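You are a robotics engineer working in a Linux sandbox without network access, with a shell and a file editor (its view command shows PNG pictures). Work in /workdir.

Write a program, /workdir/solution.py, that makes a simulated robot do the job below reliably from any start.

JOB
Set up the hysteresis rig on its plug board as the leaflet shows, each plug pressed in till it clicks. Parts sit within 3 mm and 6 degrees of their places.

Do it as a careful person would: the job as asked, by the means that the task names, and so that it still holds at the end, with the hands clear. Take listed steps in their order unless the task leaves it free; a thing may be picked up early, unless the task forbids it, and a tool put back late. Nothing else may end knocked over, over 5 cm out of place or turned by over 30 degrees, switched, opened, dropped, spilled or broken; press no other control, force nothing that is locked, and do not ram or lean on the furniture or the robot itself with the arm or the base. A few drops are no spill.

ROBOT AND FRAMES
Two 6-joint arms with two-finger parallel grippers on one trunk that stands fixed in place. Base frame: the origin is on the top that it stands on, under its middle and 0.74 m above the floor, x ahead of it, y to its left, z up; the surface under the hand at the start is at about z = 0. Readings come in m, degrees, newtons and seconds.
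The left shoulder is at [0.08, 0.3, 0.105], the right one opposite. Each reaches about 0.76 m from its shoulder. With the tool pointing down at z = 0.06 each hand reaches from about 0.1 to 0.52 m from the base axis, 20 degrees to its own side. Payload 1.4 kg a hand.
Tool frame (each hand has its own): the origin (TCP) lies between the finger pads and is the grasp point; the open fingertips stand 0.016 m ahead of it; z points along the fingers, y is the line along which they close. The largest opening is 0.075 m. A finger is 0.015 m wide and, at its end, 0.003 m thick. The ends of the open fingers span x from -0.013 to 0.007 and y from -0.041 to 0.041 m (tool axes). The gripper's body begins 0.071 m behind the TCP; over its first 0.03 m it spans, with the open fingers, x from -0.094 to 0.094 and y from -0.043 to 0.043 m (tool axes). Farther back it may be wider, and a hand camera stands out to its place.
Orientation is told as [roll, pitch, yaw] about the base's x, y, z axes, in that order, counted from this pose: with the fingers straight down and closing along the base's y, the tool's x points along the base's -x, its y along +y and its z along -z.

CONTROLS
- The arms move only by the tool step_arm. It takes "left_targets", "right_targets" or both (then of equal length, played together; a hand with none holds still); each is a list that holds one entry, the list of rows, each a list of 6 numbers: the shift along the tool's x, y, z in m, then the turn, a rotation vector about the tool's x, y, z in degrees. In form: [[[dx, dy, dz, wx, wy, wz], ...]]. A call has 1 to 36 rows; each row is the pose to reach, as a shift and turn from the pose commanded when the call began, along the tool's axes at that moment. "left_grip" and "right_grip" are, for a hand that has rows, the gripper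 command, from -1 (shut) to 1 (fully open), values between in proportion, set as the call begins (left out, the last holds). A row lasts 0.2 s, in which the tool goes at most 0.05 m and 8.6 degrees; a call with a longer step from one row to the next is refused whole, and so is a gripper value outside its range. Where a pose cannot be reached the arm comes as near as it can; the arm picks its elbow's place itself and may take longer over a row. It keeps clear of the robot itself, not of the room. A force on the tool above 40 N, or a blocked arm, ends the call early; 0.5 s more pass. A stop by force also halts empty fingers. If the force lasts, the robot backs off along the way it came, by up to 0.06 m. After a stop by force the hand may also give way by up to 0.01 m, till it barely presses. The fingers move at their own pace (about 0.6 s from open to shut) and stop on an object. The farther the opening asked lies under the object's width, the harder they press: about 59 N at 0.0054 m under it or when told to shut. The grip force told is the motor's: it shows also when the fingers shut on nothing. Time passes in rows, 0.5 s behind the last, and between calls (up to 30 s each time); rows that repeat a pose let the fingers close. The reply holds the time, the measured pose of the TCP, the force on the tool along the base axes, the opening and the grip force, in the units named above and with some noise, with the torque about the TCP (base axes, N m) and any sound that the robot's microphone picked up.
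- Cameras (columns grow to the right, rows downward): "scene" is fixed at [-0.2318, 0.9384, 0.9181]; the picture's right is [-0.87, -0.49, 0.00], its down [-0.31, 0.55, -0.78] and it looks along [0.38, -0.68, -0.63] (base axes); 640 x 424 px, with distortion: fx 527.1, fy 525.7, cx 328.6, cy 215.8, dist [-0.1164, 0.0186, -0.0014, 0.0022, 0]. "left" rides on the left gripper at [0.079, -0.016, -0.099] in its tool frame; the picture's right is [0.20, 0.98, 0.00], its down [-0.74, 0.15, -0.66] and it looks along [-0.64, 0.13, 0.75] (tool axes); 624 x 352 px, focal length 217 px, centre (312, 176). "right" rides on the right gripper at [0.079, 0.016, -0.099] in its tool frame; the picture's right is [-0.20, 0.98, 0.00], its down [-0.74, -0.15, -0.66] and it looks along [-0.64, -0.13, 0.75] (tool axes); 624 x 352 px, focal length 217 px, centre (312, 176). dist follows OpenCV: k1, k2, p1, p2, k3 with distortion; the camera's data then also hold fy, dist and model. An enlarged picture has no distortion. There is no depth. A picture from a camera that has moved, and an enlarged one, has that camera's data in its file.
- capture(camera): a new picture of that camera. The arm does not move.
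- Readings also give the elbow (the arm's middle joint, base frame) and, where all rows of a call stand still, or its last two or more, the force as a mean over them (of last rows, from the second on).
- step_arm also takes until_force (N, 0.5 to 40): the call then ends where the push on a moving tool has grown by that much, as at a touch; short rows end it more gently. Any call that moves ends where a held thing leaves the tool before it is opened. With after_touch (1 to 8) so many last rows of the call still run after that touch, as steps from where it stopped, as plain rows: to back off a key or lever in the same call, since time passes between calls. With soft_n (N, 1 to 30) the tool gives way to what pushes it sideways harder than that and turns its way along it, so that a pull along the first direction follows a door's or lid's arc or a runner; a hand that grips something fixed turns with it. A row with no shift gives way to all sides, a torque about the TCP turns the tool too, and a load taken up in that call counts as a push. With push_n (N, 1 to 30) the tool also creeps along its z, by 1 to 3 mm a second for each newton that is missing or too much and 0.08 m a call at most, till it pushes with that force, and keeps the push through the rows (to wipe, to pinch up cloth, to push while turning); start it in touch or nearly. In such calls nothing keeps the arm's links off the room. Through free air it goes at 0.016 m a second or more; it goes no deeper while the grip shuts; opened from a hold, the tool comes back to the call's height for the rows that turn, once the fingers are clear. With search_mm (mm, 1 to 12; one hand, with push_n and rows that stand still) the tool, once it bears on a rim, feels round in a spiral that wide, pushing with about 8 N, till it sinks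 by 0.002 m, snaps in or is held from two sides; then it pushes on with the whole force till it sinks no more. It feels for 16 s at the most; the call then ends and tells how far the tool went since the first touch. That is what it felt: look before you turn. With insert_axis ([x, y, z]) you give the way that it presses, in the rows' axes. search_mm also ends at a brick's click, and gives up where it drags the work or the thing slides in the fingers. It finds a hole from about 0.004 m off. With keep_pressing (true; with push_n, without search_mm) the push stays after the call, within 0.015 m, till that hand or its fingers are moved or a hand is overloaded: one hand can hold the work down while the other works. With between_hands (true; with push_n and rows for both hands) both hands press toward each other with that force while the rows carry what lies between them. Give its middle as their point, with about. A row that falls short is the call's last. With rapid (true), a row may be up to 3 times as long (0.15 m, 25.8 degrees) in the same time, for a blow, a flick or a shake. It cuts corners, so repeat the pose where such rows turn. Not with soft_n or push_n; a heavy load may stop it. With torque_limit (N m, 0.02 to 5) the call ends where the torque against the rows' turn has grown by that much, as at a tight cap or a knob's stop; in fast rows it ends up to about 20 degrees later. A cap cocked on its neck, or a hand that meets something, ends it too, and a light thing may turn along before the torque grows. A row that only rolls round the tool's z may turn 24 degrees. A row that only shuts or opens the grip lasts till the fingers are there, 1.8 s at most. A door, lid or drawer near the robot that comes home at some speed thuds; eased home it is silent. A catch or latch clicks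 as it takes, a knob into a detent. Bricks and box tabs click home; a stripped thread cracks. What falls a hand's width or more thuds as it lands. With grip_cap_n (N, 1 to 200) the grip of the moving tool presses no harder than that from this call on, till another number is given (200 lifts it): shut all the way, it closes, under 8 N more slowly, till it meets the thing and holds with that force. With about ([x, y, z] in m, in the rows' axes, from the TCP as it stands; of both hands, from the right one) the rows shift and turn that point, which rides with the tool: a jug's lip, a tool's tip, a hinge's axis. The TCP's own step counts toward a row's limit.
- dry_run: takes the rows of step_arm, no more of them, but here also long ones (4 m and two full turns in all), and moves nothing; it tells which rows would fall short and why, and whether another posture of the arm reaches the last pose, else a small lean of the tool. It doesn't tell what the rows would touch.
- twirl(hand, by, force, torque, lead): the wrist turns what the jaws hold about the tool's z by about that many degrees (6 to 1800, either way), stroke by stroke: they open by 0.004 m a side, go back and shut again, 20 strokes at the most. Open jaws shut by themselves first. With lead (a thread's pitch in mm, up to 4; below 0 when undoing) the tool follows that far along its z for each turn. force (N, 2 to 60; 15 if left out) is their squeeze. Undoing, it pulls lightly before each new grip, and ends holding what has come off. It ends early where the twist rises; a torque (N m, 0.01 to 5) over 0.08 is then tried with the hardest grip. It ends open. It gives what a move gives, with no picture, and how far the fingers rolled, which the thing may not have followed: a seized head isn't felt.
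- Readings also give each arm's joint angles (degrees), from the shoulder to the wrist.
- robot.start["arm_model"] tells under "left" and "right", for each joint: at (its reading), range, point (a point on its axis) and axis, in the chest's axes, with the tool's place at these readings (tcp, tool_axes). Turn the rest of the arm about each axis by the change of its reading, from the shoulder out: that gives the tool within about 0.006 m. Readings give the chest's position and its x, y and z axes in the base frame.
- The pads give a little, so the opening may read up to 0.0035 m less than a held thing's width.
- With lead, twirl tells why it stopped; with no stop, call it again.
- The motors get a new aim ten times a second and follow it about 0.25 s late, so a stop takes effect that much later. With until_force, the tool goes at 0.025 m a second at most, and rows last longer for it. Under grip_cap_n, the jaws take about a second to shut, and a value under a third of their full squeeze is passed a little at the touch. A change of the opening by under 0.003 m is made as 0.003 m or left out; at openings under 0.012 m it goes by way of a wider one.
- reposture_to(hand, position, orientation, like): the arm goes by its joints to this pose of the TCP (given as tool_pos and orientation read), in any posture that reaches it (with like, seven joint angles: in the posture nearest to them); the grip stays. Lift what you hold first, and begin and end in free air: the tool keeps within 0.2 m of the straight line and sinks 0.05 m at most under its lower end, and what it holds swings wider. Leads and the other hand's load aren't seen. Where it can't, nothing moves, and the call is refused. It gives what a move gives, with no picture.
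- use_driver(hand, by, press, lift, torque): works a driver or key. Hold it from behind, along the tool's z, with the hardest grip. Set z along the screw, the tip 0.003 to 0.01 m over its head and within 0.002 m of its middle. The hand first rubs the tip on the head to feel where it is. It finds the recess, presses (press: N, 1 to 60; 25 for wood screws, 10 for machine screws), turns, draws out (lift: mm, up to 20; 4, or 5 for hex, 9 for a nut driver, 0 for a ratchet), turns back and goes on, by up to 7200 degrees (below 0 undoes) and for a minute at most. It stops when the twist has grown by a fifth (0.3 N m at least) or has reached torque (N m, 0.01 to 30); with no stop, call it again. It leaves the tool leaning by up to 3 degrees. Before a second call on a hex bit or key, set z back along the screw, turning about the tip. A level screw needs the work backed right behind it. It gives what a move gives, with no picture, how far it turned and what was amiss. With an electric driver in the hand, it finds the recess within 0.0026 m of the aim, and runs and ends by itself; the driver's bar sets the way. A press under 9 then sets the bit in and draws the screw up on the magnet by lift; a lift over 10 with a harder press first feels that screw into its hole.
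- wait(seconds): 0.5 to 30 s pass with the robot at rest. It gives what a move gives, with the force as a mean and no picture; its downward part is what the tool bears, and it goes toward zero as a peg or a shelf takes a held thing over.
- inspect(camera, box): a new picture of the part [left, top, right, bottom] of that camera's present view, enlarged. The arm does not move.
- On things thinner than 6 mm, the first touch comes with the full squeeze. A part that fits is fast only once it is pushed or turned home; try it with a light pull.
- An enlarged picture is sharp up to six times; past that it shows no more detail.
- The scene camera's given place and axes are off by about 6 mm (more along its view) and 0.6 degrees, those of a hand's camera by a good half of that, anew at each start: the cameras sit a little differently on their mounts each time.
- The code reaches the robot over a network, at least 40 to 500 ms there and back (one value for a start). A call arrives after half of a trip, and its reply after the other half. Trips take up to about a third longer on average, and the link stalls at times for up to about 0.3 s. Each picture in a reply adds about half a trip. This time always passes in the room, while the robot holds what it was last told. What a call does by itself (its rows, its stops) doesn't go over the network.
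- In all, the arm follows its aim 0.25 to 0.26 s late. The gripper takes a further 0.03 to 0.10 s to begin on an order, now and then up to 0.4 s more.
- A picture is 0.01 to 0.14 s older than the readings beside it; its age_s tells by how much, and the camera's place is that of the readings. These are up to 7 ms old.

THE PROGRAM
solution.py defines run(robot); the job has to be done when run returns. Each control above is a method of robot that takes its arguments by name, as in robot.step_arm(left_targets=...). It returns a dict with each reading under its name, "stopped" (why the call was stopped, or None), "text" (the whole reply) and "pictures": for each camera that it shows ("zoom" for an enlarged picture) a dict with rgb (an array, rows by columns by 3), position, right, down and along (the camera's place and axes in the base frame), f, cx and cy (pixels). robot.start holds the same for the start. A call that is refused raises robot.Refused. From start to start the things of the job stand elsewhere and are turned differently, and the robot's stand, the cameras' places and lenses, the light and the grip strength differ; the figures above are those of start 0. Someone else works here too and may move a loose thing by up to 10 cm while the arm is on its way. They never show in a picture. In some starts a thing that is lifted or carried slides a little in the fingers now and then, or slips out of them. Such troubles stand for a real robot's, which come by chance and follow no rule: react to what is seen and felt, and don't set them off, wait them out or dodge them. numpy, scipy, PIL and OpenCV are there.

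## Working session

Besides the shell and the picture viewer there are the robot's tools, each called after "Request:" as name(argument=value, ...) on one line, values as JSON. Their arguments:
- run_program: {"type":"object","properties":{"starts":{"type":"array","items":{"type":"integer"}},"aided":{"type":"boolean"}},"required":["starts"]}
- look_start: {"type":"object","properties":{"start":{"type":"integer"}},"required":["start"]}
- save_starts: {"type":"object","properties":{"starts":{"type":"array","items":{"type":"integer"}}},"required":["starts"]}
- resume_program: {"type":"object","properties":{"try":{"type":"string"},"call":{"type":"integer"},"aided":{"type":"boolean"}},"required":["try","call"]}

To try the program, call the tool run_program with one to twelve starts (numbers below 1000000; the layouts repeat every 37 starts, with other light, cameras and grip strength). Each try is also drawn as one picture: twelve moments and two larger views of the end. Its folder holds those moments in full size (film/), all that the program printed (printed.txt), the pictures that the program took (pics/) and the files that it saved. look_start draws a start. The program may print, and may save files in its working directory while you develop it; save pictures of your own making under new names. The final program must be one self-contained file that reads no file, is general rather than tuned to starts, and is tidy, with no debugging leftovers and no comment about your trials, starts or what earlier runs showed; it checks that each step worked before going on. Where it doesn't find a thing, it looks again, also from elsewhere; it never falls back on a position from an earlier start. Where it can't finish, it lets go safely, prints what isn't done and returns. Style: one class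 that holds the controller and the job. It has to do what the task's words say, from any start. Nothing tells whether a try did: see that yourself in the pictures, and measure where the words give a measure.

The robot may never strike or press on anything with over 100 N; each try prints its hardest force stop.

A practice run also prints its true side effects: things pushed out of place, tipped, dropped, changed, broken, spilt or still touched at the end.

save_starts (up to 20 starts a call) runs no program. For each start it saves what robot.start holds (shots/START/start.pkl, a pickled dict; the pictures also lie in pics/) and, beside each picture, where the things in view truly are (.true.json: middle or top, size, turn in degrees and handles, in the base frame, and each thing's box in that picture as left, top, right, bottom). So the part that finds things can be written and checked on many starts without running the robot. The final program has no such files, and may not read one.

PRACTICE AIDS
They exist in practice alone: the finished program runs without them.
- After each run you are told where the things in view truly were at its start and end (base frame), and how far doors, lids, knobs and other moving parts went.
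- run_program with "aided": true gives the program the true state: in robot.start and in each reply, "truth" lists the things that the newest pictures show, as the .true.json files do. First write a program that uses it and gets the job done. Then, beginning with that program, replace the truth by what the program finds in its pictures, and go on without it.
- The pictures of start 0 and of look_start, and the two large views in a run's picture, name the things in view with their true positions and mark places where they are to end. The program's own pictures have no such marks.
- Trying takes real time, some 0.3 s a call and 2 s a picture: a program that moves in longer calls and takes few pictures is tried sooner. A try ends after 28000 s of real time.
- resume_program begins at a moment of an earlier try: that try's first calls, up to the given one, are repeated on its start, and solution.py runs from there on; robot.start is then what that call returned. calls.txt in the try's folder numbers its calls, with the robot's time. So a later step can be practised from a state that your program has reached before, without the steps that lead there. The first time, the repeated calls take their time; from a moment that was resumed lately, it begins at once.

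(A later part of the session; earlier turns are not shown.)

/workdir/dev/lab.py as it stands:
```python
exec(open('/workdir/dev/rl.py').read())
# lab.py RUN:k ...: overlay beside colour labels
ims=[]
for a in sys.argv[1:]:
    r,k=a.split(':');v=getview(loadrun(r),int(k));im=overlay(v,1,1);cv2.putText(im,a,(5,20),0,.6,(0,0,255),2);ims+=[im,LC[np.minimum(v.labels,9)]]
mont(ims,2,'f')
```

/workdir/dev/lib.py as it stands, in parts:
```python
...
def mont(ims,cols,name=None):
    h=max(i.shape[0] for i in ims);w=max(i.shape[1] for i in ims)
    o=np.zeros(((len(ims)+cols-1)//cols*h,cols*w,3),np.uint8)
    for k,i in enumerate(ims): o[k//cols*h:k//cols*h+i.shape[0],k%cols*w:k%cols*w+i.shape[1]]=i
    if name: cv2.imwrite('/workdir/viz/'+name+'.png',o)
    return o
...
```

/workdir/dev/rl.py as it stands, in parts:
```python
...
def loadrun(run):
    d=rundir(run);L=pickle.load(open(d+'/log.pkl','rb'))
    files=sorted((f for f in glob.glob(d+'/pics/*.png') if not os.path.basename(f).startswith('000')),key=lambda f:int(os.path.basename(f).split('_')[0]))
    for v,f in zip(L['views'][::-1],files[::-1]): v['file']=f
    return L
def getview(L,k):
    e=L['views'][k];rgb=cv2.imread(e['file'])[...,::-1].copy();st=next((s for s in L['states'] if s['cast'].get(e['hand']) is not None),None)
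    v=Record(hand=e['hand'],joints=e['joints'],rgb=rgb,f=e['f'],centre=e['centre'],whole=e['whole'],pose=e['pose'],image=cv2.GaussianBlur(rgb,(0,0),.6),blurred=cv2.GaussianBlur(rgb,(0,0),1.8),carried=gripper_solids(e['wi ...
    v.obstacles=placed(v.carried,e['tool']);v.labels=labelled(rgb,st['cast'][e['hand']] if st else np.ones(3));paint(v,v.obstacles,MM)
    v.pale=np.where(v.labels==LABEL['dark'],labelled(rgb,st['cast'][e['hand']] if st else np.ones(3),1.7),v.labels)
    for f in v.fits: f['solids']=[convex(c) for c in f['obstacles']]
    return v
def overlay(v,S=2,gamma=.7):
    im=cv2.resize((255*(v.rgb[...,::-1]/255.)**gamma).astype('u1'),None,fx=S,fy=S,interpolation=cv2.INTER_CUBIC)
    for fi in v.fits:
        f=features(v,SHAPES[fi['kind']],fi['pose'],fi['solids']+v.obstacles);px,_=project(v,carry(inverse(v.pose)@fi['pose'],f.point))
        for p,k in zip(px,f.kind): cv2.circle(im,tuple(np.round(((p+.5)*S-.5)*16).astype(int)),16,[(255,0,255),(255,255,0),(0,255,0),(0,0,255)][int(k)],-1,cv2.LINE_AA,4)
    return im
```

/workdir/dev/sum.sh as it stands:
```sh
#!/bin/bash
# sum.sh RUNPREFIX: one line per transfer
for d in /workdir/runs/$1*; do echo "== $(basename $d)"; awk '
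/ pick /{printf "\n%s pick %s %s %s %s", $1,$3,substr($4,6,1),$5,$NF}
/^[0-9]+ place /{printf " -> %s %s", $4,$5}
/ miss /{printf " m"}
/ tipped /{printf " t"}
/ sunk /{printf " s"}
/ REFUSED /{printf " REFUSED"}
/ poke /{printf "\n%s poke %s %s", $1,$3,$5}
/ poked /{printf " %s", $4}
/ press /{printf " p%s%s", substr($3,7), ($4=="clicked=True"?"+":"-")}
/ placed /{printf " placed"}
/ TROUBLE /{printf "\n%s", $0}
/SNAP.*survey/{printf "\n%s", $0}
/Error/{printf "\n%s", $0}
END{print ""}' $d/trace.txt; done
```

Request:
run_program(starts=[1,2,5,6])

```text
start 1: the program ran to its end; ended at 709 s after 491 calls; force stops 0; side effects: none; picture: runs/034_start1/film.png
truly, at the start (base frame, m): plug board middle [0.38, -0.094, 0.019], turned -86.0 degrees; ferrite core middle [0.446, 0.119, 0.043], turned 159.0 degrees; red coil middle [0.363, 0.267, 0.028], turned 80.0 degrees; blue coil middle [0.285, 0.288, 0.025], turned 87.0 degrees; ferrite yoke middle [0.245, 0.182, 0.019], turned 134.0 degrees; fuse plug middle [0.355, -0.442, 0.027], turned -90.0 degrees; yellow resistor plug middle [0.289, -0.39, 0.027], turned -90.0 degrees; orange resistor plug middle [0.352, -0.284, 0.009], turned -115.0 degrees; capacitor plug middle [0.42, -0.282, 0.009], turned -103.0 degrees; link plug middle [0.289, -0.338, 0.027], turned -90.0 degrees; link plug middle [0.289, -0.442, 0.027], turned -90.0 degrees; link plug middle [0.264, -0.517, 0.009], turned -75.0 degrees; link plug middle [0.421, -0.39, 0.027], turned -90.0 degrees; link plug middle [0.502, -0.325, 0.009], turned 4.0 degrees; plug block middle [0.355, -0.39, 0.01], turned -90.0 degrees; coil board middle [0.355, 0.19, 0.004], turned -90.0 degrees
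truly, at the end (base frame, m): plug board middle [0.38, -0.094, 0.019], turned -86.0 degrees; ferrite core middle [0.446, 0.119, 0.043], turned 159.0 degrees; red coil middle [0.363, 0.267, 0.028], turned 80.0 degrees; blue coil middle [0.285, 0.288, 0.025], turned 87.0 degrees; ferrite yoke middle [0.245, 0.182, 0.019], turned 134.0 degrees; fuse plug middle [0.354, -0.441, 0.027], turned -90.0 degrees; yellow resistor plug middle [0.289, -0.39, 0.027], turned -90.0 degrees; orange resistor plug middle [0.352, -0.284, 0.009], turned 87.0 degrees; capacitor plug middle [0.42, -0.282, 0.009], turned -103.0 degrees; link plug middle [0.414, 0.001, 0.033], turned -86.0 degrees; link plug middle [0.324, -0.037, 0.034], turned -86.0 degrees; link plug middle [0.328, -0.097, 0.033], turned -86.0 degrees; link plug middle [0.426, -0.183, 0.033], turned 94.0 degrees; link plug middle [0.332, -0.157, 0.033], turned 94.0 degrees; plug block middle [0.355, -0.39, 0.01], turned -90.0 degrees; blue t-shirt middle [0.287, 0.473, 0.044], its own corners (two of the hem, then the upper outer ends) [[0.193, 0.464, 0.003], [0.297, 0.491, 0.002], [0.206, 0.344, 0.012], [0.218, 0.532, 0.001]], the middle of its top edge [0.397, 0.44, 0.005], 12% lying open
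Looking again: the block is not where it was
Looking again: the fuse plug does not show in the fingers
Looking again: the fuse plug does not show in the fingers
Looking again: a part had to be put aside
stopped for debugging
done 5 cpu 127

start 2: the program ran to its end; ended at 1169 s after 786 calls; force stops 0; side effects: none; picture: runs/034_start2/film.png
truly, at the start (base frame, m): plug board middle [0.292, 0.064, 0.019], turned -92.0 degrees; ferrite core middle [0.253, 0.38, 0.043], turned 99.0 degrees; red coil middle [0.4, 0.422, 0.028], turned 142.0 degrees; blue coil middle [0.32, 0.341, 0.028], turned -61.0 degrees; ferrite yoke middle [0.188, 0.353, 0.019], turned 104.0 degrees; fuse plug middle [0.292, -0.353, 0.009], turned -56.0 degrees; yellow resistor plug middle [0.243, -0.238, 0.027], turned -89.0 degrees; orange resistor plug middle [0.374, -0.184, 0.027], turned -89.0 degrees; capacitor plug middle [0.413, -0.344, 0.009], turned 11.0 degrees; link plug middle [0.309, -0.186, 0.027], turned -89.0 degrees; link plug middle [0.185, -0.336, 0.009], turned -66.0 degrees; link plug middle [0.309, -0.237, 0.027], turned -89.0 degrees; link plug middle [0.221, -0.126, 0.009], turned -171.0 degrees; link plug middle [0.376, -0.288, 0.027], turned -89.0 degrees; plug block middle [0.309, -0.237, 0.01], turned -89.0 degrees; coil board middle [0.304, 0.354, 0.004], turned -87.0 degrees
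truly, at the end (base frame, m): plug board middle [0.292, 0.065, 0.019], turned -92.0 degrees; ferrite core middle [0.332, 0.063, 0.061], turned 88.0 degrees; red coil middle [0.332, 0.097, 0.066], turned 88.0 degrees; blue coil middle [0.331, 0.029, 0.066], turned 178.0 degrees; ferrite yoke middle [0.332, 0.063, 0.103], turned -92.0 degrees; fuse plug middle [0.337, 0.203, 0.033], turned 88.0 degrees; yellow resistor plug middle [0.244, 0.186, 0.033], turned -92.0 degrees; orange resistor plug middle [0.327, -0.077, 0.034], turned -92.0 degrees; capacitor plug middle [0.236, -0.054, 0.034], turned -92.0 degrees; link plug middle [0.335, 0.155, 0.033], turned -92.0 degrees; link plug middle [0.238, 0.006, 0.033], turned -92.0 degrees; link plug middle [0.24, 0.066, 0.033], turned -92.0 degrees; link plug middle [0.33, -0.029, 0.034], turned -92.0 degrees; link plug middle [0.242, 0.126, 0.034], turned -92.0 degrees; yellow lens cloth middle [0.23, -0.532, 0.022], its own corners [[0.196, -0.451, 0.001], [0.187, -0.524, 0.018], [0.246, -0.665, 0.001], [0.199, -0.548, 0.028]], 18% lying open; coil board middle [0.299, 0.348, 0.004], turned -87.0 degrees
Looking again: there is no free way
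Looking again: the arm was stopped: stopped in row 8 (left hand): the held thing left the tool; the commanded pose is now the measured one
The hysteresis rig is set up.
done 13 cpu 213

start 5: the program ran to its end; ended at 1979 s after 1421 calls; force stops 1, the hardest at 72 N; side effects: loop store is still touched; picture: runs/034_start5/film.png
truly, at the start (base frame, m): plug board middle [0.364, 0.017, 0.019], turned -88.0 degrees; ferrite core middle [0.427, 0.338, 0.043], turned -150.0 degrees; red coil middle [0.423, 0.252, 0.028], turned 73.0 degrees; blue coil middle [0.348, 0.337, 0.028], turned -92.0 degrees; ferrite yoke middle [0.259, 0.323, 0.022], turned -57.0 degrees; fuse plug middle [0.355, -0.342, 0.027], turned -90.0 degrees; yellow resistor plug middle [0.289, -0.29, 0.027], turned -90.0 degrees; orange resistor plug middle [0.421, -0.238, 0.027], turned -90.0 degrees; capacitor plug middle [0.245, -0.188, 0.009], turned 176.0 degrees; link plug middle [0.23, -0.253, 0.009], turned 89.0 degrees; link plug middle [0.207, -0.369, 0.009], turned 115.0 degrees; link plug middle [0.355, -0.29, 0.027], turned -90.0 degrees; link plug middle [0.421, -0.29, 0.027], turned -90.0 degrees; link plug middle [0.303, -0.411, 0.009], turned -155.0 degrees; plug block middle [0.355, -0.29, 0.01], turned -90.0 degrees; coil board middle [0.342, 0.295, 0.004], turned -92.0 degrees
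truly, at the end (base frame, m): plug board middle [0.364, 0.016, 0.019], turned -88.0 degrees; ferrite core middle [0.427, 0.338, 0.043], turned -150.0 degrees; red coil middle [0.423, 0.252, 0.028], turned 73.0 degrees; blue coil middle [0.348, 0.337, 0.028], turned -92.0 degrees; ferrite yoke middle [0.259, 0.323, 0.022], turned -57.0 degrees; fuse plug middle [0.399, 0.158, 0.033], turned 92.0 degrees; yellow resistor plug middle [0.308, 0.134, 0.034], turned 92.0 degrees; orange resistor plug middle [0.409, -0.122, 0.033], turned -88.0 degrees; capacitor plug middle [0.338, -0.096, 0.053], turned 46.0 degrees; link plug middle [0.314, -0.045, 0.033], turned 92.0 degrees; link plug middle [0.312, 0.014, 0.033], turned 92.0 degrees; link plug middle [0.401, 0.11, 0.033], turned -88.0 degrees; link plug middle [0.31, 0.074, 0.033], turned 92.0 degrees; link plug middle [0.407, -0.074, 0.033], turned 92.0 degrees; plug block middle [0.355, -0.286, 0.01], turned -91.0 degrees; blue t-shirt middle [0.287, 0.573, 0.044], its own corners (two of the hem, then the upper outer ends) [[0.193, 0.564, 0.003], [0.297, 0.591, 0.002], [0.206, 0.444, 0.012], [0.218, 0.632, 0.001]], the middle of its top edge [0.397, 0.54, 0.005], 12% lying open
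Looking again: the fingers do not shut squarely on the fuse plug
Looking again: row 1 steps farther than a row can; nothing moved
Looking again: row 1 steps farther than a row can; nothing moved
Looking again: the arm was stopped: stopped in row 2 (right hand): the force on the tool passed its limit at 72 N (the readings are from after the stop); the commanded pose is now the measured one
stopped for debugging
done 8 cpu 467

start 6: the program ran to its end; ended at 1125 s after 707 calls; force stops 0; side effects: none; picture: runs/034_start6/film.png
truly, at the start (base frame, m): plug board middle [0.375, 0.05, 0.019], turned -90.0 degrees; ferrite core middle [0.425, 0.362, 0.043], turned 157.0 degrees; red coil middle [0.33, 0.261, 0.028], turned 76.0 degrees; blue coil middle [0.399, 0.437, 0.026], turned 153.0 degrees; ferrite yoke middle [0.285, 0.369, 0.022], turned -121.0 degrees; fuse plug middle [0.344, -0.271, 0.027], turned -102.0 degrees; yellow resistor plug middle [0.235, -0.153, 0.009], turned -64.0 degrees; orange resistor plug middle [0.484, -0.235, 0.009], turned -69.0 degrees; capacitor plug middle [0.209, -0.185, 0.009], turned 140.0 degrees; link plug middle [0.416, -0.363, 0.009], turned -36.0 degrees; link plug middle [0.28, -0.257, 0.027], turned -102.0 degrees; link plug middle [0.355, -0.22, 0.027], turned -102.0 degrees; link plug middle [0.42, -0.234, 0.027], turned -102.0 degrees; link plug middle [0.409, -0.285, 0.027], turned -102.0 degrees; coil board middle [0.362, 0.343, 0.004], turned -93.0 degrees; plug block middle [0.355, -0.22, 0.01], turned -102.0 degrees
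truly, at the end (base frame, m): plug board middle [0.375, 0.05, 0.019], turned -90.0 degrees; ferrite core middle [0.414, 0.051, 0.061], turned 90.0 degrees; red coil middle [0.415, 0.085, 0.066], turned 90.0 degrees; blue coil middle [0.415, 0.017, 0.066], turned 90.0 degrees; ferrite yoke middle [0.415, 0.05, 0.103], turned 90.0 degrees; fuse plug middle [0.415, 0.19, 0.033], turned 90.0 degrees; yellow resistor plug middle [0.323, 0.17, 0.033], turned -90.0 degrees; orange resistor plug middle [0.415, -0.09, 0.033], turned 90.0 degrees; capacitor plug middle [0.323, -0.07, 0.034], turned 90.0 degrees; link plug middle [0.323, -0.01, 0.033], turned 90.0 degrees; link plug middle [0.323, 0.05, 0.034], turned -90.0 degrees; link plug middle [0.415, -0.042, 0.034], turned -90.0 degrees; link plug middle [0.415, 0.142, 0.033], turned 90.0 degrees; link plug middle [0.323, 0.11, 0.034], turned -90.0 degrees; yellow lens cloth middle [0.28, -0.532, 0.022], its own corners [[0.246, -0.451, 0.001], [0.237, -0.524, 0.018], [0.296, -0.665, 0.001], [0.249, -0.548, 0.028]], 18% lying open; blue t-shirt middle [0.287, 0.623, 0.044], its own corners (two of the hem, then the upper outer ends) [[0.193, 0.614, 0.003], [0.297, 0.641, 0.002], [0.206, 0.494, 0.012], [0.218, 0.682, 0.001]], the middle of its top edge [0.397, 0.59, 0.005], 12% lying open
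Looking again: the yellow resistor plug is not where it was
The hysteresis rig is set up.
done 13 cpu 219
```

```bash
cd /workdir; cp -r src old/src_034; bash dev/sum.sh 034 | cut -c1-160
```

```text
== 034_start1

0 SNAP 0 survey
81 pick link r cost=2.37 on=block
106 TROUBLE the block is not where it was
108 SNAP 83 survey
186 pick link r cost=2.37 on=block -> cost=1.03 on=board p20+ placed
238 pick link r cost=2.3 on=block -> cost=1 on=board p20+ placed
272 pick link r cost=2.32 on=block -> cost=1.01 on=board m p16+ placed
307 pick link r cost=9.03 on=None -> cost=7.49 on=None
342 pick link r cost=5.53 on=None -> cost=1.21 on=board s p20+ placed
389 pick link r cost=9.85 on=None -> cost=7.53 on=None
433 pick link r cost=5.35 on=None -> cost=1.3 on=board p20+ placed
477 pick white r cost=2.72 on=block -> cost=1.21 on=board
495 TROUBLE the fuse plug does not show in the fingers
498 SNAP 329 survey -> cost=3.16 on=board
597 TROUBLE the fuse plug does not show in the fingers
600 SNAP 407 survey
709 TROUBLE a part had to be put aside
== 034_start2

0 SNAP 0 survey
79 pick link r cost=5.24 on=block -> cost=2.18 on=board s p16+ placed
144 pick link r cost=2.37 on=block -> cost=1.03 on=board p16+ placed
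175 pick link r cost=2.32 on=block -> cost=1.01 on=board p16+ placed
203 pick link l cost=12.4 on=None -> cost=10.1 on=None
261 pick link r cost=8.24 on=None -> cost=4.62 on=block placed
300 pick link r cost=2.32 on=block -> cost=1.01 on=board p12+ placed
332 pick link r cost=12.7 on=None -> cost=9.73 on=None
367 pick link r cost=8.22 on=None -> cost=4.6 on=block m placed
409 pick link r cost=2.3 on=block -> cost=1 on=board p16+ placed
439 pick white r cost=13.4 on=None -> cost=11.5 on=None
473 pick white r cost=9.98 on=None -> cost=5.95 on=block m placed
514 pick white l cost=3.4 on=block -> cost=1.55 on=board m m m m p24+ placed
584 pick yellow r cost=3.37 on=block -> cost=1.56 on=board p16+ placed
624 pick orange r cost=2.3 on=block -> cost=1 on=board p16+ placed
651 pick green r cost=12.7 on=None -> cost=9.7 on=None
680 pick green r cost=8.2 on=None -> cost=4.59 on=block s placed
718 pick green r cost=2.3 on=block -> cost=1 on=board m p20+ placed
755 pick core l cost=2.62 on=None -> cost=1.01 on=board t placed
797 pick red l cost=3.89 on=None -> cost=2.17 on=board t placed
845 pick blue l cost=4.01 on=None -> cost=2.16 on=board t placed
891 pick yoke l cost=4.85 on=None
891 TROUBLE there is no free way
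891 SNAP 573 survey
972 pick yoke l cost=4.84 on=None -> cost=3.79 on=None
1006 pick yoke l cost=2.28 on=None -> cost=1.22 on=board
1019 TROUBLE the arm was stopped: stopped in row 8 (left hand): the held thing left the tool; the commanded pose is now the measured one
1020 SNAP 677 survey
1095 pick yoke l cost=4.28 on=None -> cost=3.23 on=board t placed
== 034_start5

0 SNAP 0 survey
75 pick link r cost=5.27 on=block -> cost=2.19 on=board m m m p16+ placed
156 pick link r cost=2.37 on=block -> cost=1.03 on=board p20+ placed
191 pick link r cost=8.3 on=None -> cost=6.43 on=None
226 pick link r cost=4.9 on=None -> cost=1.29 on=board p20+ placed
262 pick link r cost=12 on=None -> cost=10.4 on=None
316 pick link r cost=8.57 on=None -> cost=4.96 on=block placed
350 pick link r cost=2.32 on=block -> cost=1.01 on=board m m p16+ placed
390 pick link r cost=13.4 on=None -> cost=10.1 on=None
426 pick link r cost=8.56 on=None -> cost=4.91 on=block placed
457 pick link r cost=2.3 on=block -> cost=1 on=board m m p16+ placed
497 pick white r cost=12.7 on=block -> cost=9.61 on=None
534 pick white l cost=6.3 on=None
547 pick white l cost=6.3 on=None
559 TROUBLE the fingers do not shut squarely on the fuse plug
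560 SNAP 345 survey
634 pick white l cost=6.63 on=None -> cost=1.49 on=board m m m m m m m m m m m m m m m m m m REFUSED -> cost=24.8 on=None
821 pick white r cost=20.1 on=None -> cost=16.5 on=block m placed
877 pick white r cost=14.1 on=block -> cost=11.2 on=None
919 pick white l cost=8.3 on=None -> cost=3.83 on=board p12+ placed
956 pick yellow r cost=2.84 on=block -> cost=4.85 on=block s placed
989 pick yellow r cost=2.84 on=block -> cost=4.85 on=block placed
1012 pick yellow r cost=2.84 on=block -> cost=4.85 on=block placed
1037 pick yellow r cost=2.84 on=block -> cost=4.85 on=block placed
1061 pick yellow r cost=2.84 on=block -> cost=4.85 on=block placed
1085 pick yellow r cost=2.84 on=block -> cost=4.85 on=block placed
1110 pick yellow r cost=2.84 on=block -> cost=4.85 on=block placed
1134 pick yellow r cost=2.84 on=block -> cost=4.85 on=block placed
1165 pick yellow r cost=2.84 on=block -> cost=4.85 on=block placed
1197 pick yellow r cost=2.84 on=block -> cost=4.85 on=block placed
1228 pick yellow r cost=2.84 on=block -> cost=4.85 on=block placed
1260 pick yellow r cost=2.84 on=block -> cost=4.85 on=block placed
1287 pick yellow r cost=2.84 on=block -> cost=4.85 on=block placed
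1311 pick yellow r cost=2.84 on=block -> cost=4.85 on=block placed
1338 pick yellow r cost=2.84 on=block -> cost=4.85 on=block placed
1366 pick yellow r cost=2.84 on=block -> cost=4.85 on=block placed
1391 pick yellow r cost=2.84 on=block -> cost=4.85 on=block placed
1418 pick yellow r cost=2.85 on=block -> cost=4.85 on=block placed
1445 pick yellow r cost=2.84 on=block -> cost=4.85 on=block placed
1468 pick yellow r cost=2.84 on=block -> cost=4.85 on=block placed
1494 pick yellow r cost=2.84 on=block -> cost=4.85 on=block placed
1519 pick yellow r cost=2.84 on=block -> cost=4.85 on=block s placed
1546 pick yellow r cost=2.84 on=block -> cost=4.85 on=block placed
1573 pick yellow r cost=2.84 on=block -> cost=4.85 on=block placed
1598 pick yellow r cost=2.84 on=block -> cost=4.85 on=block placed
1625 pick yellow r cost=2.84 on=block -> cost=4.85 on=block placed
1652 pick yellow r cost=2.84 on=block -> cost=1.54 on=board m m p24+ placed
1698 pick orange r cost=2.32 on=block -> cost=1.01 on=board p16+ placed
1725 pick green r cost=9.81 on=None -> cost=6.77 on=None
1762 pick green r cost=5.24 on=None -> cost=1.21 on=board
1785 TROUBLE row 1 steps farther than a row can; nothing moved
1787 SNAP 1259 survey -> cost=1.34 on=board
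1878 TROUBLE row 1 steps farther than a row can; nothing moved
1881 SNAP 1337 survey
1979 TROUBLE the arm was stopped: stopped in row 2 (right hand): the force on the tool passed its limit at 72 N (the readings are from after the stop); the comm
== 034_start6

0 SNAP 0 survey
79 pick link r cost=7.19 on=block -> cost=5.89 on=block placed
138 pick link l cost=5.24 on=block -> cost=2.17 on=board m p16+ placed
193 pick link r cost=2.57 on=block -> cost=1.31 on=board p16+ placed
228 pick link r cost=2.37 on=block -> cost=1.03 on=board p16+ placed
257 pick link r cost=2.37 on=block -> cost=1.03 on=board m p16+ placed
293 pick link r cost=11.6 on=None -> cost=9.72 on=None
330 pick link r cost=8.22 on=None -> cost=4.61 on=block placed
364 pick link r cost=2.32 on=block -> cost=1.01 on=board p16+ placed
396 pick white r cost=7.61 on=block -> cost=6.31 on=block m m m m s placed
461 pick white l cost=5.25 on=block -> cost=2.18 on=board p16+ placed
500 pick yellow r cost=10.5 on=None -> cost=7.46 on=None
539 pick yellow l cost=5.95 on=None
557 TROUBLE the yellow resistor plug is not where it was
559 SNAP 348 survey
638 pick yellow r cost=10.3 on=None -> cost=5.64 on=None
692 pick yellow r cost=3.85 on=None -> cost=1.88 on=board m s p16+ placed
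737 pick orange r cost=10.2 on=None -> cost=7.88 on=None
780 pick orange r cost=5.6 on=None -> cost=2 on=board p20+ placed
823 pick green r cost=9.09 on=None -> cost=7.1 on=None
848 pick green r cost=5.52 on=None -> cost=1.49 on=board m s p20+ placed
896 pick core l cost=2.91 on=None -> cost=1.97 on=board t placed
938 pick red l cost=4.01 on=None -> cost=2.16 on=board t t placed
1003 pick blue l cost=4.07 on=None -> cost=2.14 on=board t t placed
1068 pick yoke l cost=3.93 on=None -> cost=2.39 on=board t placed
```

View /workdir/runs/034_start6/film.png

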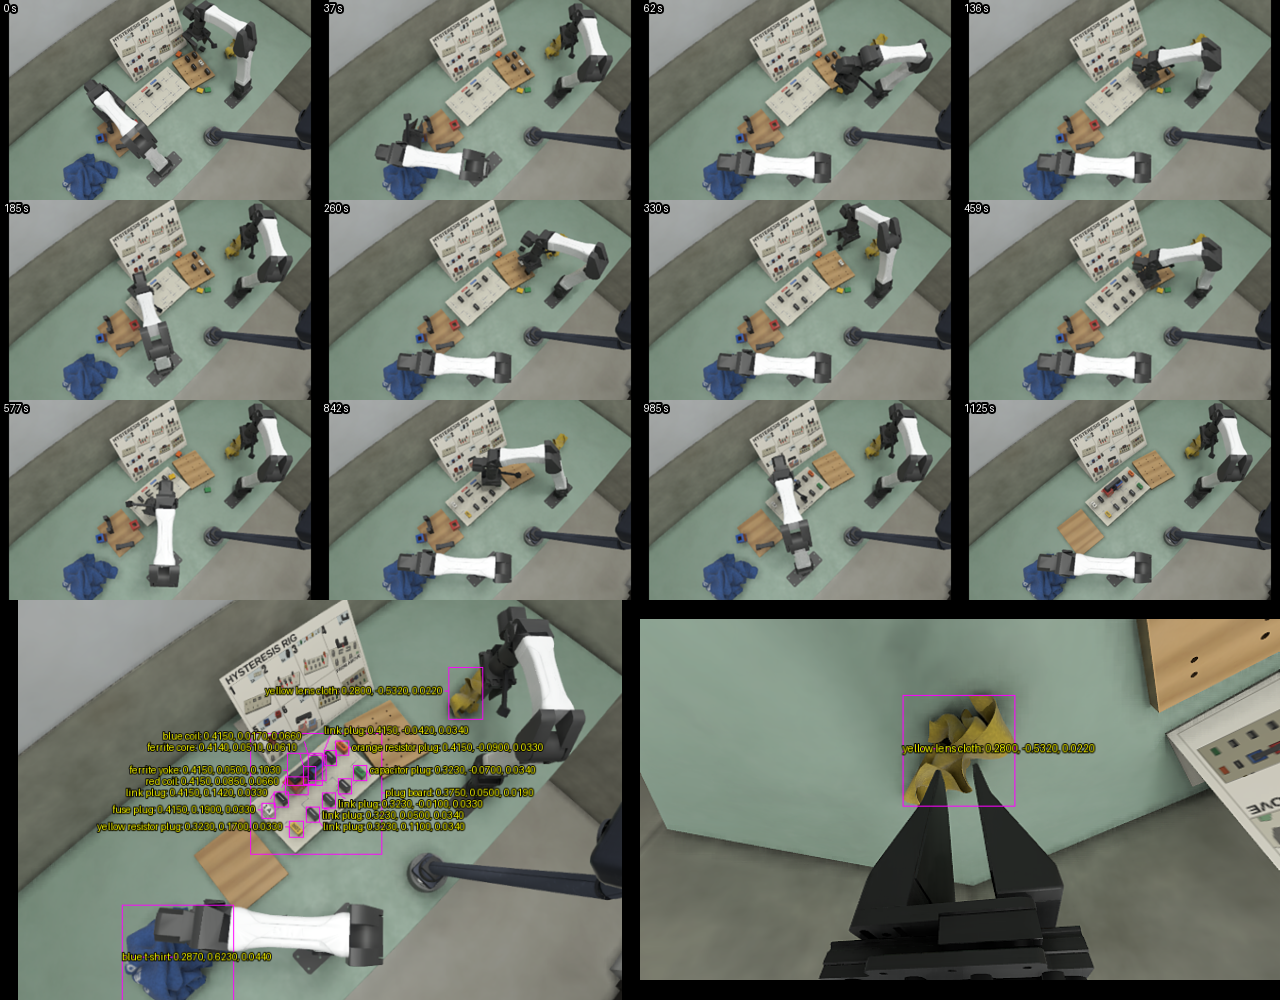

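```bash
cd /workdir; t(){ awk -v a=$2 -v b=$3 '$1>=a && $1<=b' runs/034_start$1/trace.txt | grep -v "${4:-  pict}" | cut -c1-${5:-150}; echo; }; t 1 81 107 "  pict\|  move"; t 1 477 498 "  pict\|  move"; t 1 580 598 "  pict\|  move"; t 5 534 560 "  pict\|  move"; t 5 1762 1787; t 5 1965 1980 "  pict" 260;  t 6 539 558 "  pict\|  move"
```

```text
81 parts white^:0.80[ 351 -442   34] link^:0.69[ 285 -443   34] link^:0.73[ 417 -391   34] yellow^:0.84[ 286 -390   34] link^:0.82[ 286 -339   34] cor
81 SNAP 75 transfer
81 pick link hand=right cost=2.37 tool=[ 285 -440   44] z[-0.  -0.3 -1. ] x[ 0.   1.  -0.3] width=0.036 gap=0.007 on=block
101  fit 54  block 0.71 n28 c1.00 [-0.  -2.1  0.3 -0.  -0.1 -0.3]
101  fit 54  link 0.76 n82 c0.79 [ 0.4  0.2 -0.3  0.2  0.1 -0.2]
103  fit 55  block 0.62 n25 c1.00 [-0.2 -1.2  0.2 -0.   0.  -0.1]
103  fit 55  link 0.71 n82 c0.67 [ 0.  -0.  -0.1  0.1 -0.   0. ]
106  fit 56  block 0.65 n19 c1.00 [ 0.2 -0.4  0.1  0.  -0.   0.2]
106 TROUBLE the block is not where it was

477 placed link on=board goal=True clicked=True miss=[ 0. -0.  0.  0.  0.  0.]
477 SNAP 315 transfer
477 pick white hand=right cost=2.72 tool=[ 351 -442   44] z[ 0.3 -0.  -1. ] x[-1.  -0.  -0.3] width=0.018 gap=0.007 on=block
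482  fit 154  block 0.67 n129 c1.00 [-0.7 -1.6  0.5 -0.1 -0.2 -0.1]
482  fit 154  white 0.59 n56 c1.00 [ 0.1 -0.2  0.4  0.2  0.  -0.1]
484  fit 155  block 0.69 n114 c1.00 [-0.3  0.5  0.3 -0.1  0.   0. ]
484  fit 155  white 0.66 n56 c1.00 [ 0.  -0.1  0.1  0.2  0.   0.1]
487  fit 156  block 0.70 n109 c1.00 [ 0.4  0.6  0.3 -0.1  0.1  0.1]
487  fit 156  white 0.60 n56 c1.00 [-0.  -0.  -0.  -0.1 -0.1 -0.1]
490  fit 157 held(-0.01) white 0.51 n38 c1.00 [ 0.1 -0.2  0.1 -0.1  0.3 -0. ]
490 place white cost=1.21 on=board goal=True pose=[411  46  26] z[0. 0. 1.] x[-0.1  1.   0. ] tool=[407  46  51] z[ 0.3  0.  -1. ] x[-1.  -0.1 -0.3]
490 SNAP 325 insert
495  fit 158 held(0.05) white 0.25 n36 c0.82 [-0.1  0.1 -0.  -0.1  0.2 -0.1]
495 TROUBLE the fuse plug does not show in the fingers
498 SNAP 329 survey

597  fit 213 held(0.05) white 0.30 n39 c0.82 [-0.1 -0.2 -0.1 -0.2  0.8 -0. ]
597 TROUBLE the fuse plug does not show in the fingers

534 SNAP 332 transfer
534 pick white hand=left cost=6.3 tool=[291 137  42] z[ 0.8  0.3 -0.5] x[-0.5 -0.2 -0.9] width=0.036 gap=0.0045 on=None
547  fit 126  white 0.57 n32 c0.93 [ 6.  -6.4  1.1  0.1  0.1  1. ]
547 SNAP 335 transfer
547 pick white hand=left cost=6.3 tool=[297 130  42] z[ 0.8  0.3 -0.5] x[-0.5 -0.2 -0.9] width=0.036 gap=0.0045 on=None
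552  fit 127  white 0.46 n20 c1.00 [ 0.2  1.   0.9  0.1  0.1 -1. ]
554  fit 128  white 0.61 n26 c1.00 [ 2.3  0.6 -0.   0.1  0.  -1.1]
556  fit 129  white 0.50 n26 c1.00 [-2.4  3.1 -1.9 -0.2 -0.2 -2.7]
559 TROUBLE the fingers do not shut squarely on the fuse plug
560 SNAP 345 survey

1762   move r 5  [ 1.1  1.7 -1.5  0.2  0.2 -0.4] F [-0.5  1.  -1.5] w42.0  
1762 SNAP 1245 transfer
1762 pick green hand=right cost=5.24 tool=[ 325 -114   43] z[ 0.6  0.5 -0.6] x[-0.5 -0.4 -0.8] width=0.036 gap=0.0045 on=None
1771   move r 18  [-1.3 -0.6 -1.2  0.3  0.7 -0. ] F [2.5 0.7 1.9] w44.9  
1771  fit 457  green 0.73 n16 c0.86 [-1.2  0.7 -0.8  0.  -0.   0.6]
1772   move r 3  [-1.1  0.   0.5  0.2  0.2  0. ] F [ 0.3 -2.   0.7] w44.9  
1772  fit 458  green 0.62 n16 c0.57 [-1.6 -0.4 -0.4 -0.3 -0.3  5.7]
1774   move r 4  [-0.3 -0.8 -0.5 -0.2 -0.  -0.2] F [-3.6 -0.2 -0.1] w44.9  
1775   move r 4 T [-0.8 -0.3 -0.3 -0.3 -0.1  0.4] F [-1.1 -1.8 -0.2] w44.9  
1775  fit 459  green 0.64 n26 c0.50 [ 1.5  1.2 -0.2 -0.1 -0.1  1.1]
1777   move r 1 T [ 0.7  0.1  0.7  0.  -0.1  0.2] F [-0.1  0.   0.3] w35.4  
1778   move r 4  [-0.2  0.3 -0.7  0.1 -0.2  0.3] F [-0.3  0.1 -1.2] w35.4  
1778  fit 460 held(-0.02) green 0.77 n37 c1.00 [-0.2  0.2 -0.4  0.1  0.1 -0. ]
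1778 place green cost=1.21 on=board goal=True pose=[ 317 -109   26] z[0. 0. 1.] x[ 0. -1.  0.] tool=[ 317 -117   54] z[-0.   0.6 -0.8] x[-0.   0.8  0.
1778 SNAP 1255 insert
1785   move r 24  [ 0.3  0.8  0.8 -0.2 -0.5  0.2] F [-3.3  0.5 -0.7] w34.9  
1785  fit 461 held(0.15) green 0.65 n29 c0.47 [-0.2  6.6  1.5 26.7  0.6  0.1]
1785  fit 461  board 0.69 n56 c1.00 [ 1.2 -0.1 -0.4  0.1  0.2  0. ]
1785 TROUBLE row 1 steps farther than a row can; nothing moved
1786   move r 1 T [ 0.3  0.4  0.6 -0.2 -0.4  0.1] F [-1.6  1.   0. ] w34.9  
1787   move r 2  [ 0.6  0.4  0.7 -0.2 -0.5  0.1] F [-2.   0.2  0.2] w34.9  
1787 SNAP 1259 survey

1972   move r 19  [-1.1  0.9 -0.8  0.1  0.5 -0. ] F [ 2.3 -0.1 -1. ] w34.9  
1973   move r 2 T [-0.8  0.4  0.3  0.1  0.4 -0. ] F [-0.1 -0.8  1.4] w34.9  
1974   move r 2 T [-0.9  0.1 -0.6  0.   0.5 -0.1] F [-0.4 -1.3  2.8] w34.9  
1975   move r 2 T [-0.2 -0.2 -0.2 -0.   0.4 -0.2] F [-1.2 -0.7  1.2] w34.9  
1976   move r 2 T [ 0.  -0.  -0.2 -0.   0.4 -0.2] F [-1.5 -1.4  1.7] w34.9  
1977   move r 2 T [-0.3  0.8  0.6 -0.1  0.5 -0.1] F [-5.4 -6.5 19.3] w34.9  
1978   move r 2 T [-1.3  0.8  0.5 -0.3  1.   0.1] F [-6.2 -7.9 29.9] w34.9  
1979   move r 2 T [-0.1  0.8  5.6  0.1  1.  -0. ] F [-5.6 -7.6 19.9] w34.9 stopped in row 2 (right hand): the force on the tool passed its limit at 72 N (the readings are from after the stop); the commanded pose is now the measured one stops so far: 1, the har
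1979 TROUBLE the arm was stopped: stopped in row 2 (right hand): the force on the tool passed its limit at 72 N (the readings are from after the stop); the commanded pose is now the measured one

539 SNAP 339 transfer
539 pick yellow hand=left cost=5.95 tool=[399 -86  42] z[ 0.8 -0.3 -0.5] x[-0.5  0.1 -0.9] width=0.036 gap=0.0045 on=None
553  fit 129  yellow 0.80 n20 c0.93 [-0.1 -2.5 -0.2  0.1 -0.   0.8]
554  fit 130  yellow 0.78 n30 c0.71 [ 1.7  1.7 -0.   0.1 -0.  -0.5]
557  fit 131  yellow 0.00 n0 c0.40 [ 0.  0.  0. -0.  0. -0.]
557 TROUBLE the yellow resistor plug is not where it was
```

```bash
cd /workdir; export OMP_NUM_THREADS=1; python dev/lab.py 2>/dev/null | head -2; cat > dev/shw.py <<'E'
exec(open('/workdir/dev/rl.py').read())
# shw.py RUN:k ... overlays from several runs
Ls={};ims=[]
for a in sys.argv[1:]:
    r,ks=a.split(':');L=Ls.setdefault(r,None) or loadrun(r);Ls[r]=L
    for k in ks.split(','):
        im=overlay(getview(L,int(k)),1.25 if len(sys.argv)>1 else 2);cv2.putText(im,r[-7:]+':'+k,(5,20),0,.7,(0,0,255),2);ims.append(im)
mont(ims,2,'f')
E
python dev/shw.py 034_start1:56,158 034_start5:129,460,461,459 034_start6:130,131; awk '$1>=1950 && $1<=1973' runs/034_start5/trace.txt | cut -c1-400 | grep -v pict | tail -12
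```

```text
1955 check link share=0.92 count=287
1955 check link share=0.963 count=299
1955 check link share=0.939 count=294
1955 check link share=0.969 count=352
1955 check link share=0.964 count=304
1955 check white share=0.935 count=185
1955 check yellow share=0.635 count=255
1955 check orange share=0.798 count=228
1955 parts link^:0.78[403 106  40] link^:0.69[407 -78  40] link^:0.72[312  72  40] link^:0.82[313  12  40] link^:0.69[314 -48  40] white^:0.49[402 154  40] yellow^:0.88[310 132  40] orange^:0.93[ 408 -126   40] green:0.84[   0    0 1014] core:0.70[432 335  43] yoke:0.70[265 321  22] red:0.64[427 248  28] blue:0.62[354 335  28]
1955 SNAP 1411 transfer
1972   move r 19  [-1.1  0.9 -0.8  0.1  0.5 -0. ] F [ 2.3 -0.1 -1. ] w34.9  
1973   move r 2 T [-0.8  0.4  0.3  0.1  0.4 -0. ] F [-0.1 -0.8  1.4] w34.9  
```

View /workdir/viz/f.png

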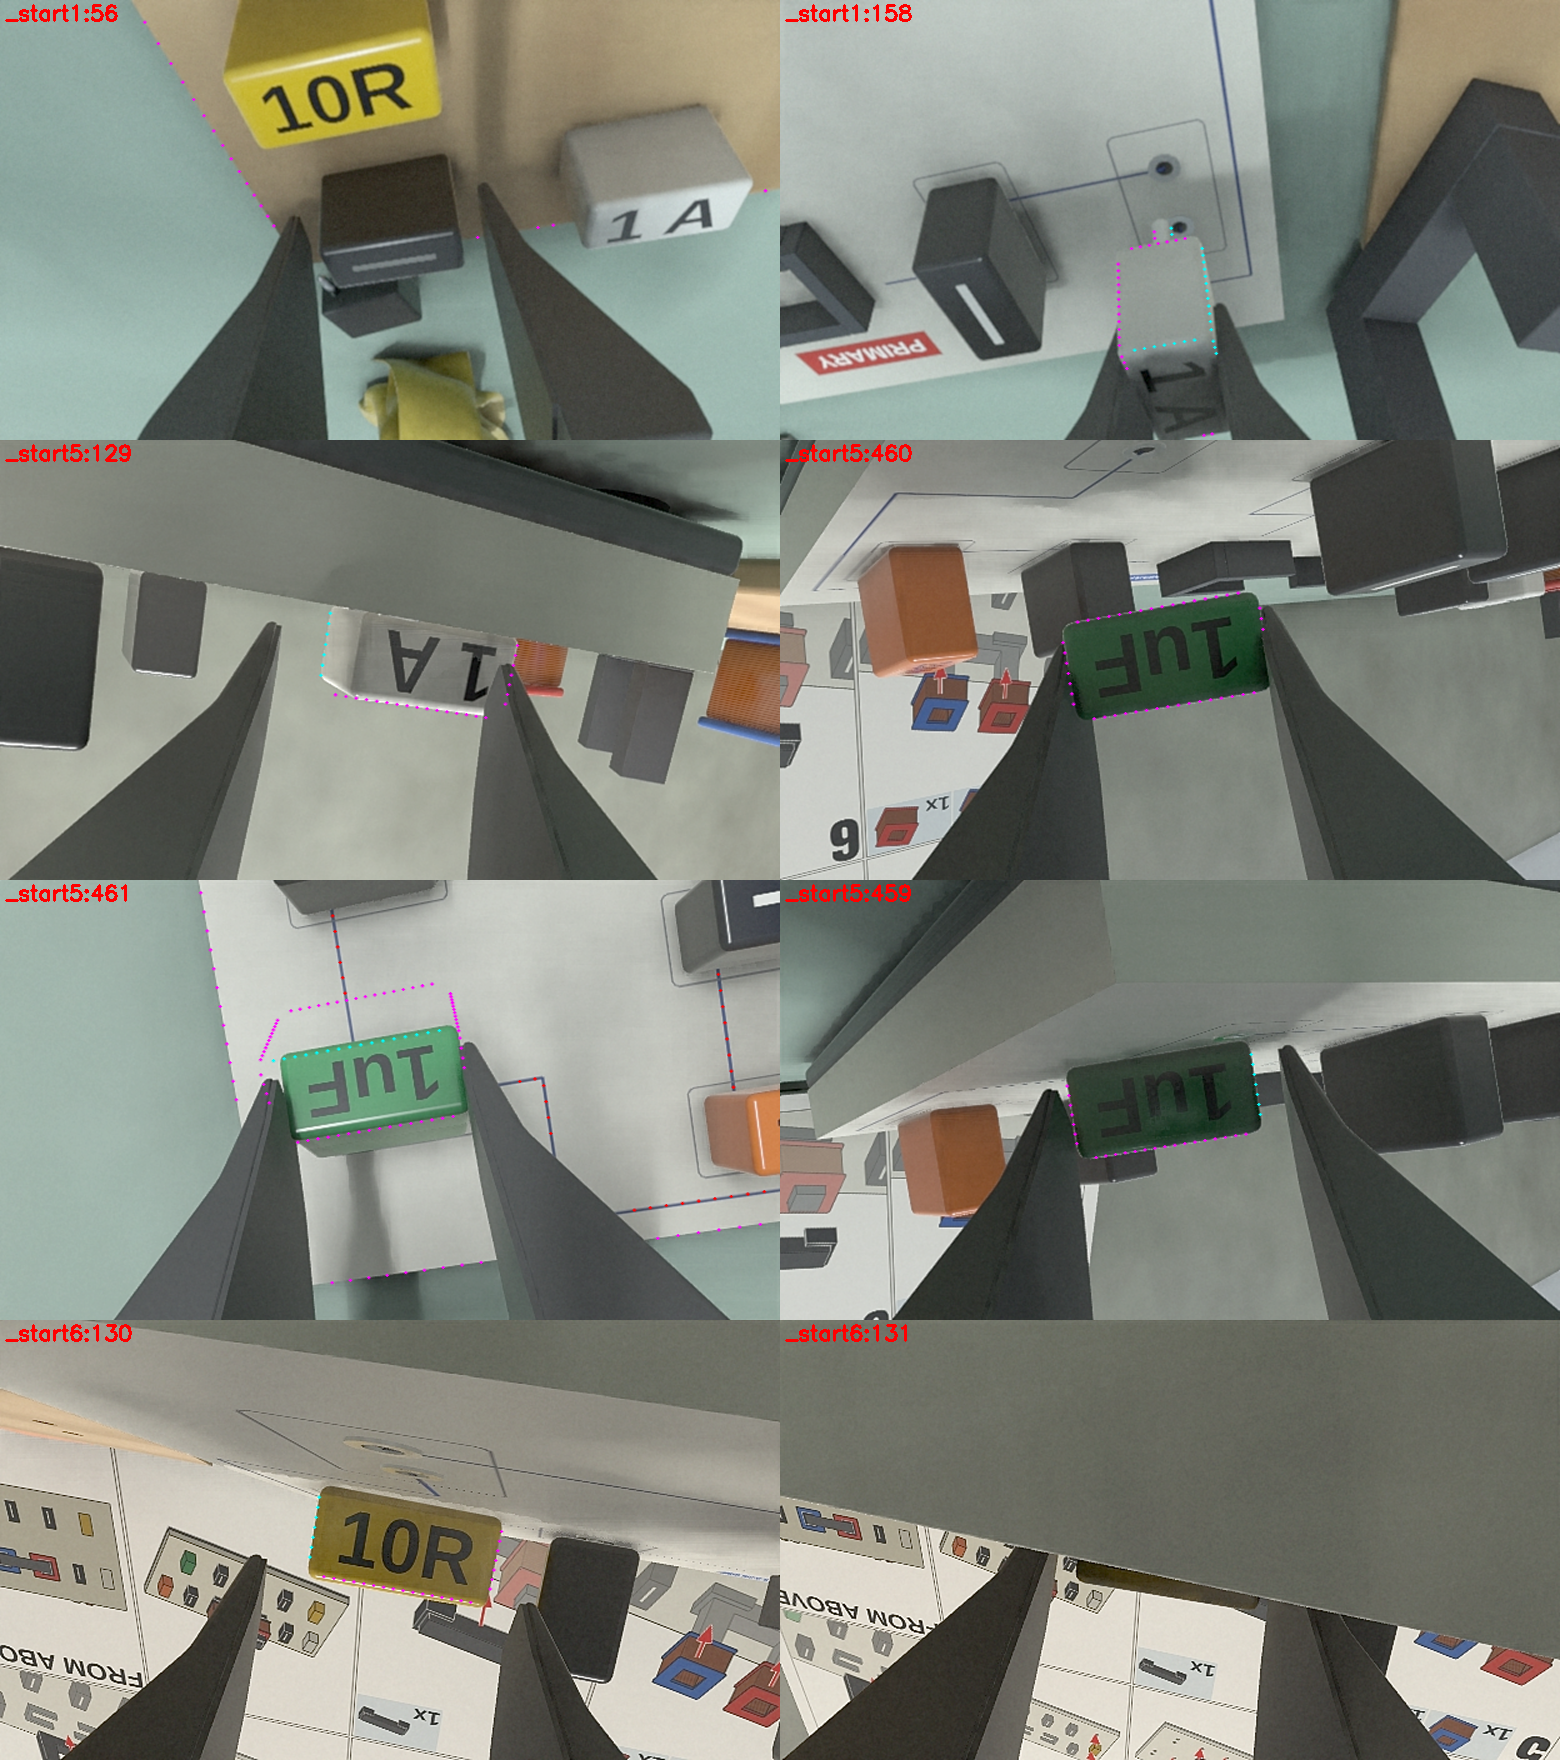

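```bash
cd /workdir; t(){ awk -v a=$2 -v b=$3 '$1>=a && $1<=b' runs/034_start$1/trace.txt | grep -v "${4:-  pict}" | cut -c1-${5:-150}; echo; }; t 5 634 720 "  pict\|  move\| board \|feel"; t 2 1006 1021 "  pict" 230; export OMP_NUM_THREADS=1; python dev/shw.py 034_start5:126,127,128,187,188,189 | tail -1
```

```text
634 check link share=0.919 count=309
634 check link share=0.968 count=313
634 check link share=0.922 count=306
634 check link share=0.955 count=376
634 check link share=0.963 count=353
634 parts link^:0.78[403 106  40] link^:0.69[407 -78  40] link^:0.72[311  72  40] link^:0.82[313  12  40] link^:0.69[314 -48  40] yellow^:0.88[ 286 -2
634 SNAP 419 transfer
634 pick white hand=left cost=6.63 tool=[333 161  42] z[ 0.8 -0.4 -0.5] x[-0.4  0.3 -0.9] width=0.036 gap=0.0045 on=None
657  fit 184  white 0.62 n25 c1.00 [-1.7 -0.1 -0.1 -1.3  1.2 -5.5]
659  fit 185  white 0.83 n46 c1.00 [ 1.3 -0.3  0.   0.1 -0.1  1.4]
661  fit 186  white 0.65 n26 c0.43 [ 0.1 -1.  -0.7 -0.1  0.  -1.3]
664  fit 187 held(0.05) white 0.62 n27 c0.62 [ 0.1  0.1  0.5  0.4 -0.3  0.1]
664 place white cost=1.49 on=board goal=True pose=[402 154  26] z[0. 0. 1.] x[ 0. -1.  0.] tool=[402 159  54] z[ 0.  -0.5 -0.9] x[ 0.  -0.9  0.5]
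664 SNAP 430 insert
670  fit 188 held(0.00) white 0.63 n27 c1.00 [-0.1 -0.   0.  -0.   0.1 -0.1]
672  fit 189 held(0.02) white 0.63 n27 c1.00 [-0.2  0.1 -0.   0.   0.  -0.3]
672 line up distance=1.51 angle=0.139
677  fit 190 held(-0.02) white 0.63 n27 c1.00 [-0.1 -0.1 -0.  -0.   0.  -0.2]
677 miss aimed=[0. 0. 0.] at=[0.8 1.5 0.3] off=[ 0.6  0.6 -0.9]
684  fit 191 held(0.03) white 0.60 n27 c1.00 [-0.2  0.1  0.   0.  -0.1  0.3]
684 miss aimed=[-0.1 -0.3  0.1] at=[4.4 1.  0.4] off=[ 1.6  0.9 -1.6]
691  fit 192 held(0.08) white 0.51 n27 c1.00 [-0.2 -1.  -0.1  0.  -0.1  0.9]
691 miss aimed=[-0.2 -0.2  0.1] at=[2.4 0.6 0.4] off=[ 1.2  0.7 -1.1]
698  fit 193 held(0.03) white 0.58 n25 c1.00 [-0.2  0.5  0.   0.   0.  -0.2]
698 miss aimed=[-0.2 -0.5 -0.1] at=[ 2.2 -0.5 -1.7] off=[ 1.6  0.5 -1.5]
704  fit 194 held(0.04) white 0.63 n27 c1.00 [-0.2  0.4 -0.   0.  -0.  -0.2]
704 miss aimed=[-0.2 -0.2 -0.1] at=[ 0.4 -0.3  0.1] off=[ 1.5  0.9 -1.4]
711  fit 195 held(0.39) white 0.65 n24 c1.00 [-0.1 -0.8 -0.3 -3.5  0.  -0.6]
711 miss aimed=[-0.8 -0.8 -0.1] at=[ 2.1 -0.9 -0.3] off=[ 1.4  0.4 -4.9]
713  fit 196 held(0.00) white 0.60 n27 c1.00 [-0.2  0.  -0.   0.  -0.   0.1]
715  fit 197 held(0.07) white 0.63 n26 c1.00 [-0.2  0.1 -0.   0.  -0.  -0.1]
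715 line up distance=0.546 angle=0.0838
720  fit 198 held(0.06) white 0.62 n25 c1.00 [-0.2 -0.  -0.   0.   0.  -0.2]
720 miss aimed=[-0.9 -0.6 -0.2] at=[-5.4 -2.2  0.1] off=[ 1.   0.3 -0.4]

1006   move l 5  [ 0.6 -1.9 -0.2 -0.3  0.2  0.1] F [ 1.8 -0.6 -2.1] w33.7  
1006 SNAP 665 transfer
1006 pick yoke hand=left cost=2.28 tool=[267 362  32] z[ 0.1  0.2 -1. ] x[-0.4 -0.9 -0.3] width=0.02 gap=0.007 on=None
1008   move l 7  [-1.4 -0.7  0.  -0.6  0.1 -0.5] F [1.5 1.7 0.9] w33.7  
1008  fit 256  yoke 0.72 n118 c1.00 [-2.4 -3.4  0.3 -0.1  0.2 -0.1]
1010   move l 3  [-0.3 -1.   0.7 -0.1  0.   0.1] F [0.1 0.1 1.4] w33.7  
1010  fit 257  yoke 0.73 n120 c1.00 [-0.   0.6  0.4 -0.   0.2  0.2]
1011   move l 2  [-0.9 -1.   1.6 -0.1  0.   0.1] F [ 0.3 -0.2  2.2] w33.7  
1012   move l 4 T [-0.4  0.2  0.   0.1  0.1  0.2] F [ 0.1 -0.7  0.8] w33.7  
1012  fit 258  yoke 0.61 n117 c1.00 [ 0.5  0.6  0.4 -0.2  0.2  0.1]
1014   move l 1 T [ 0.1  0.4 -0.5 -0.   0.   0.3] F [-1.3 -2.5  2.3] w19.6  
1015   move l 4  [-0.2  0.9 -1.3 -0.1  0.2  0.3] F [ 0.3 -0.4 -3.9] w19.6  
1015  fit 259 held(0.09) yoke 0.54 n77 c1.00 [-0.8  0.2  0.2 -0.3  0.2 -0.1]
1015 place yoke cost=1.22 on=board goal=True pose=[332  61  96] z[0. 0. 1.] x[-0.1 -1.   0. ] tool=[332  63 113] z[-0.  -0.3 -1. ] x[ 0.1  1.  -0.3]
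1015 SNAP 675 insert
1019   move l 24  [-25.8 230.4 -32.1   8.2   5.8 111.7] F [-0.1 -0.1  0.2] w0.0 stopped in row 8 (left hand): the held thing left the tool; the commanded pose is now the measured one stopped in row 8 (left hand): the held thing le
1019 TROUBLE the arm was stopped: stopped in row 8 (left hand): the held thing left the tool; the commanded pose is now the measured one
1020   move l 1 T [-0.  -0.1 -0.  -0.   0.  -0. ] F [-0.7 -0.3 -0.1] w0.0  
1020 SNAP 677 survey
```

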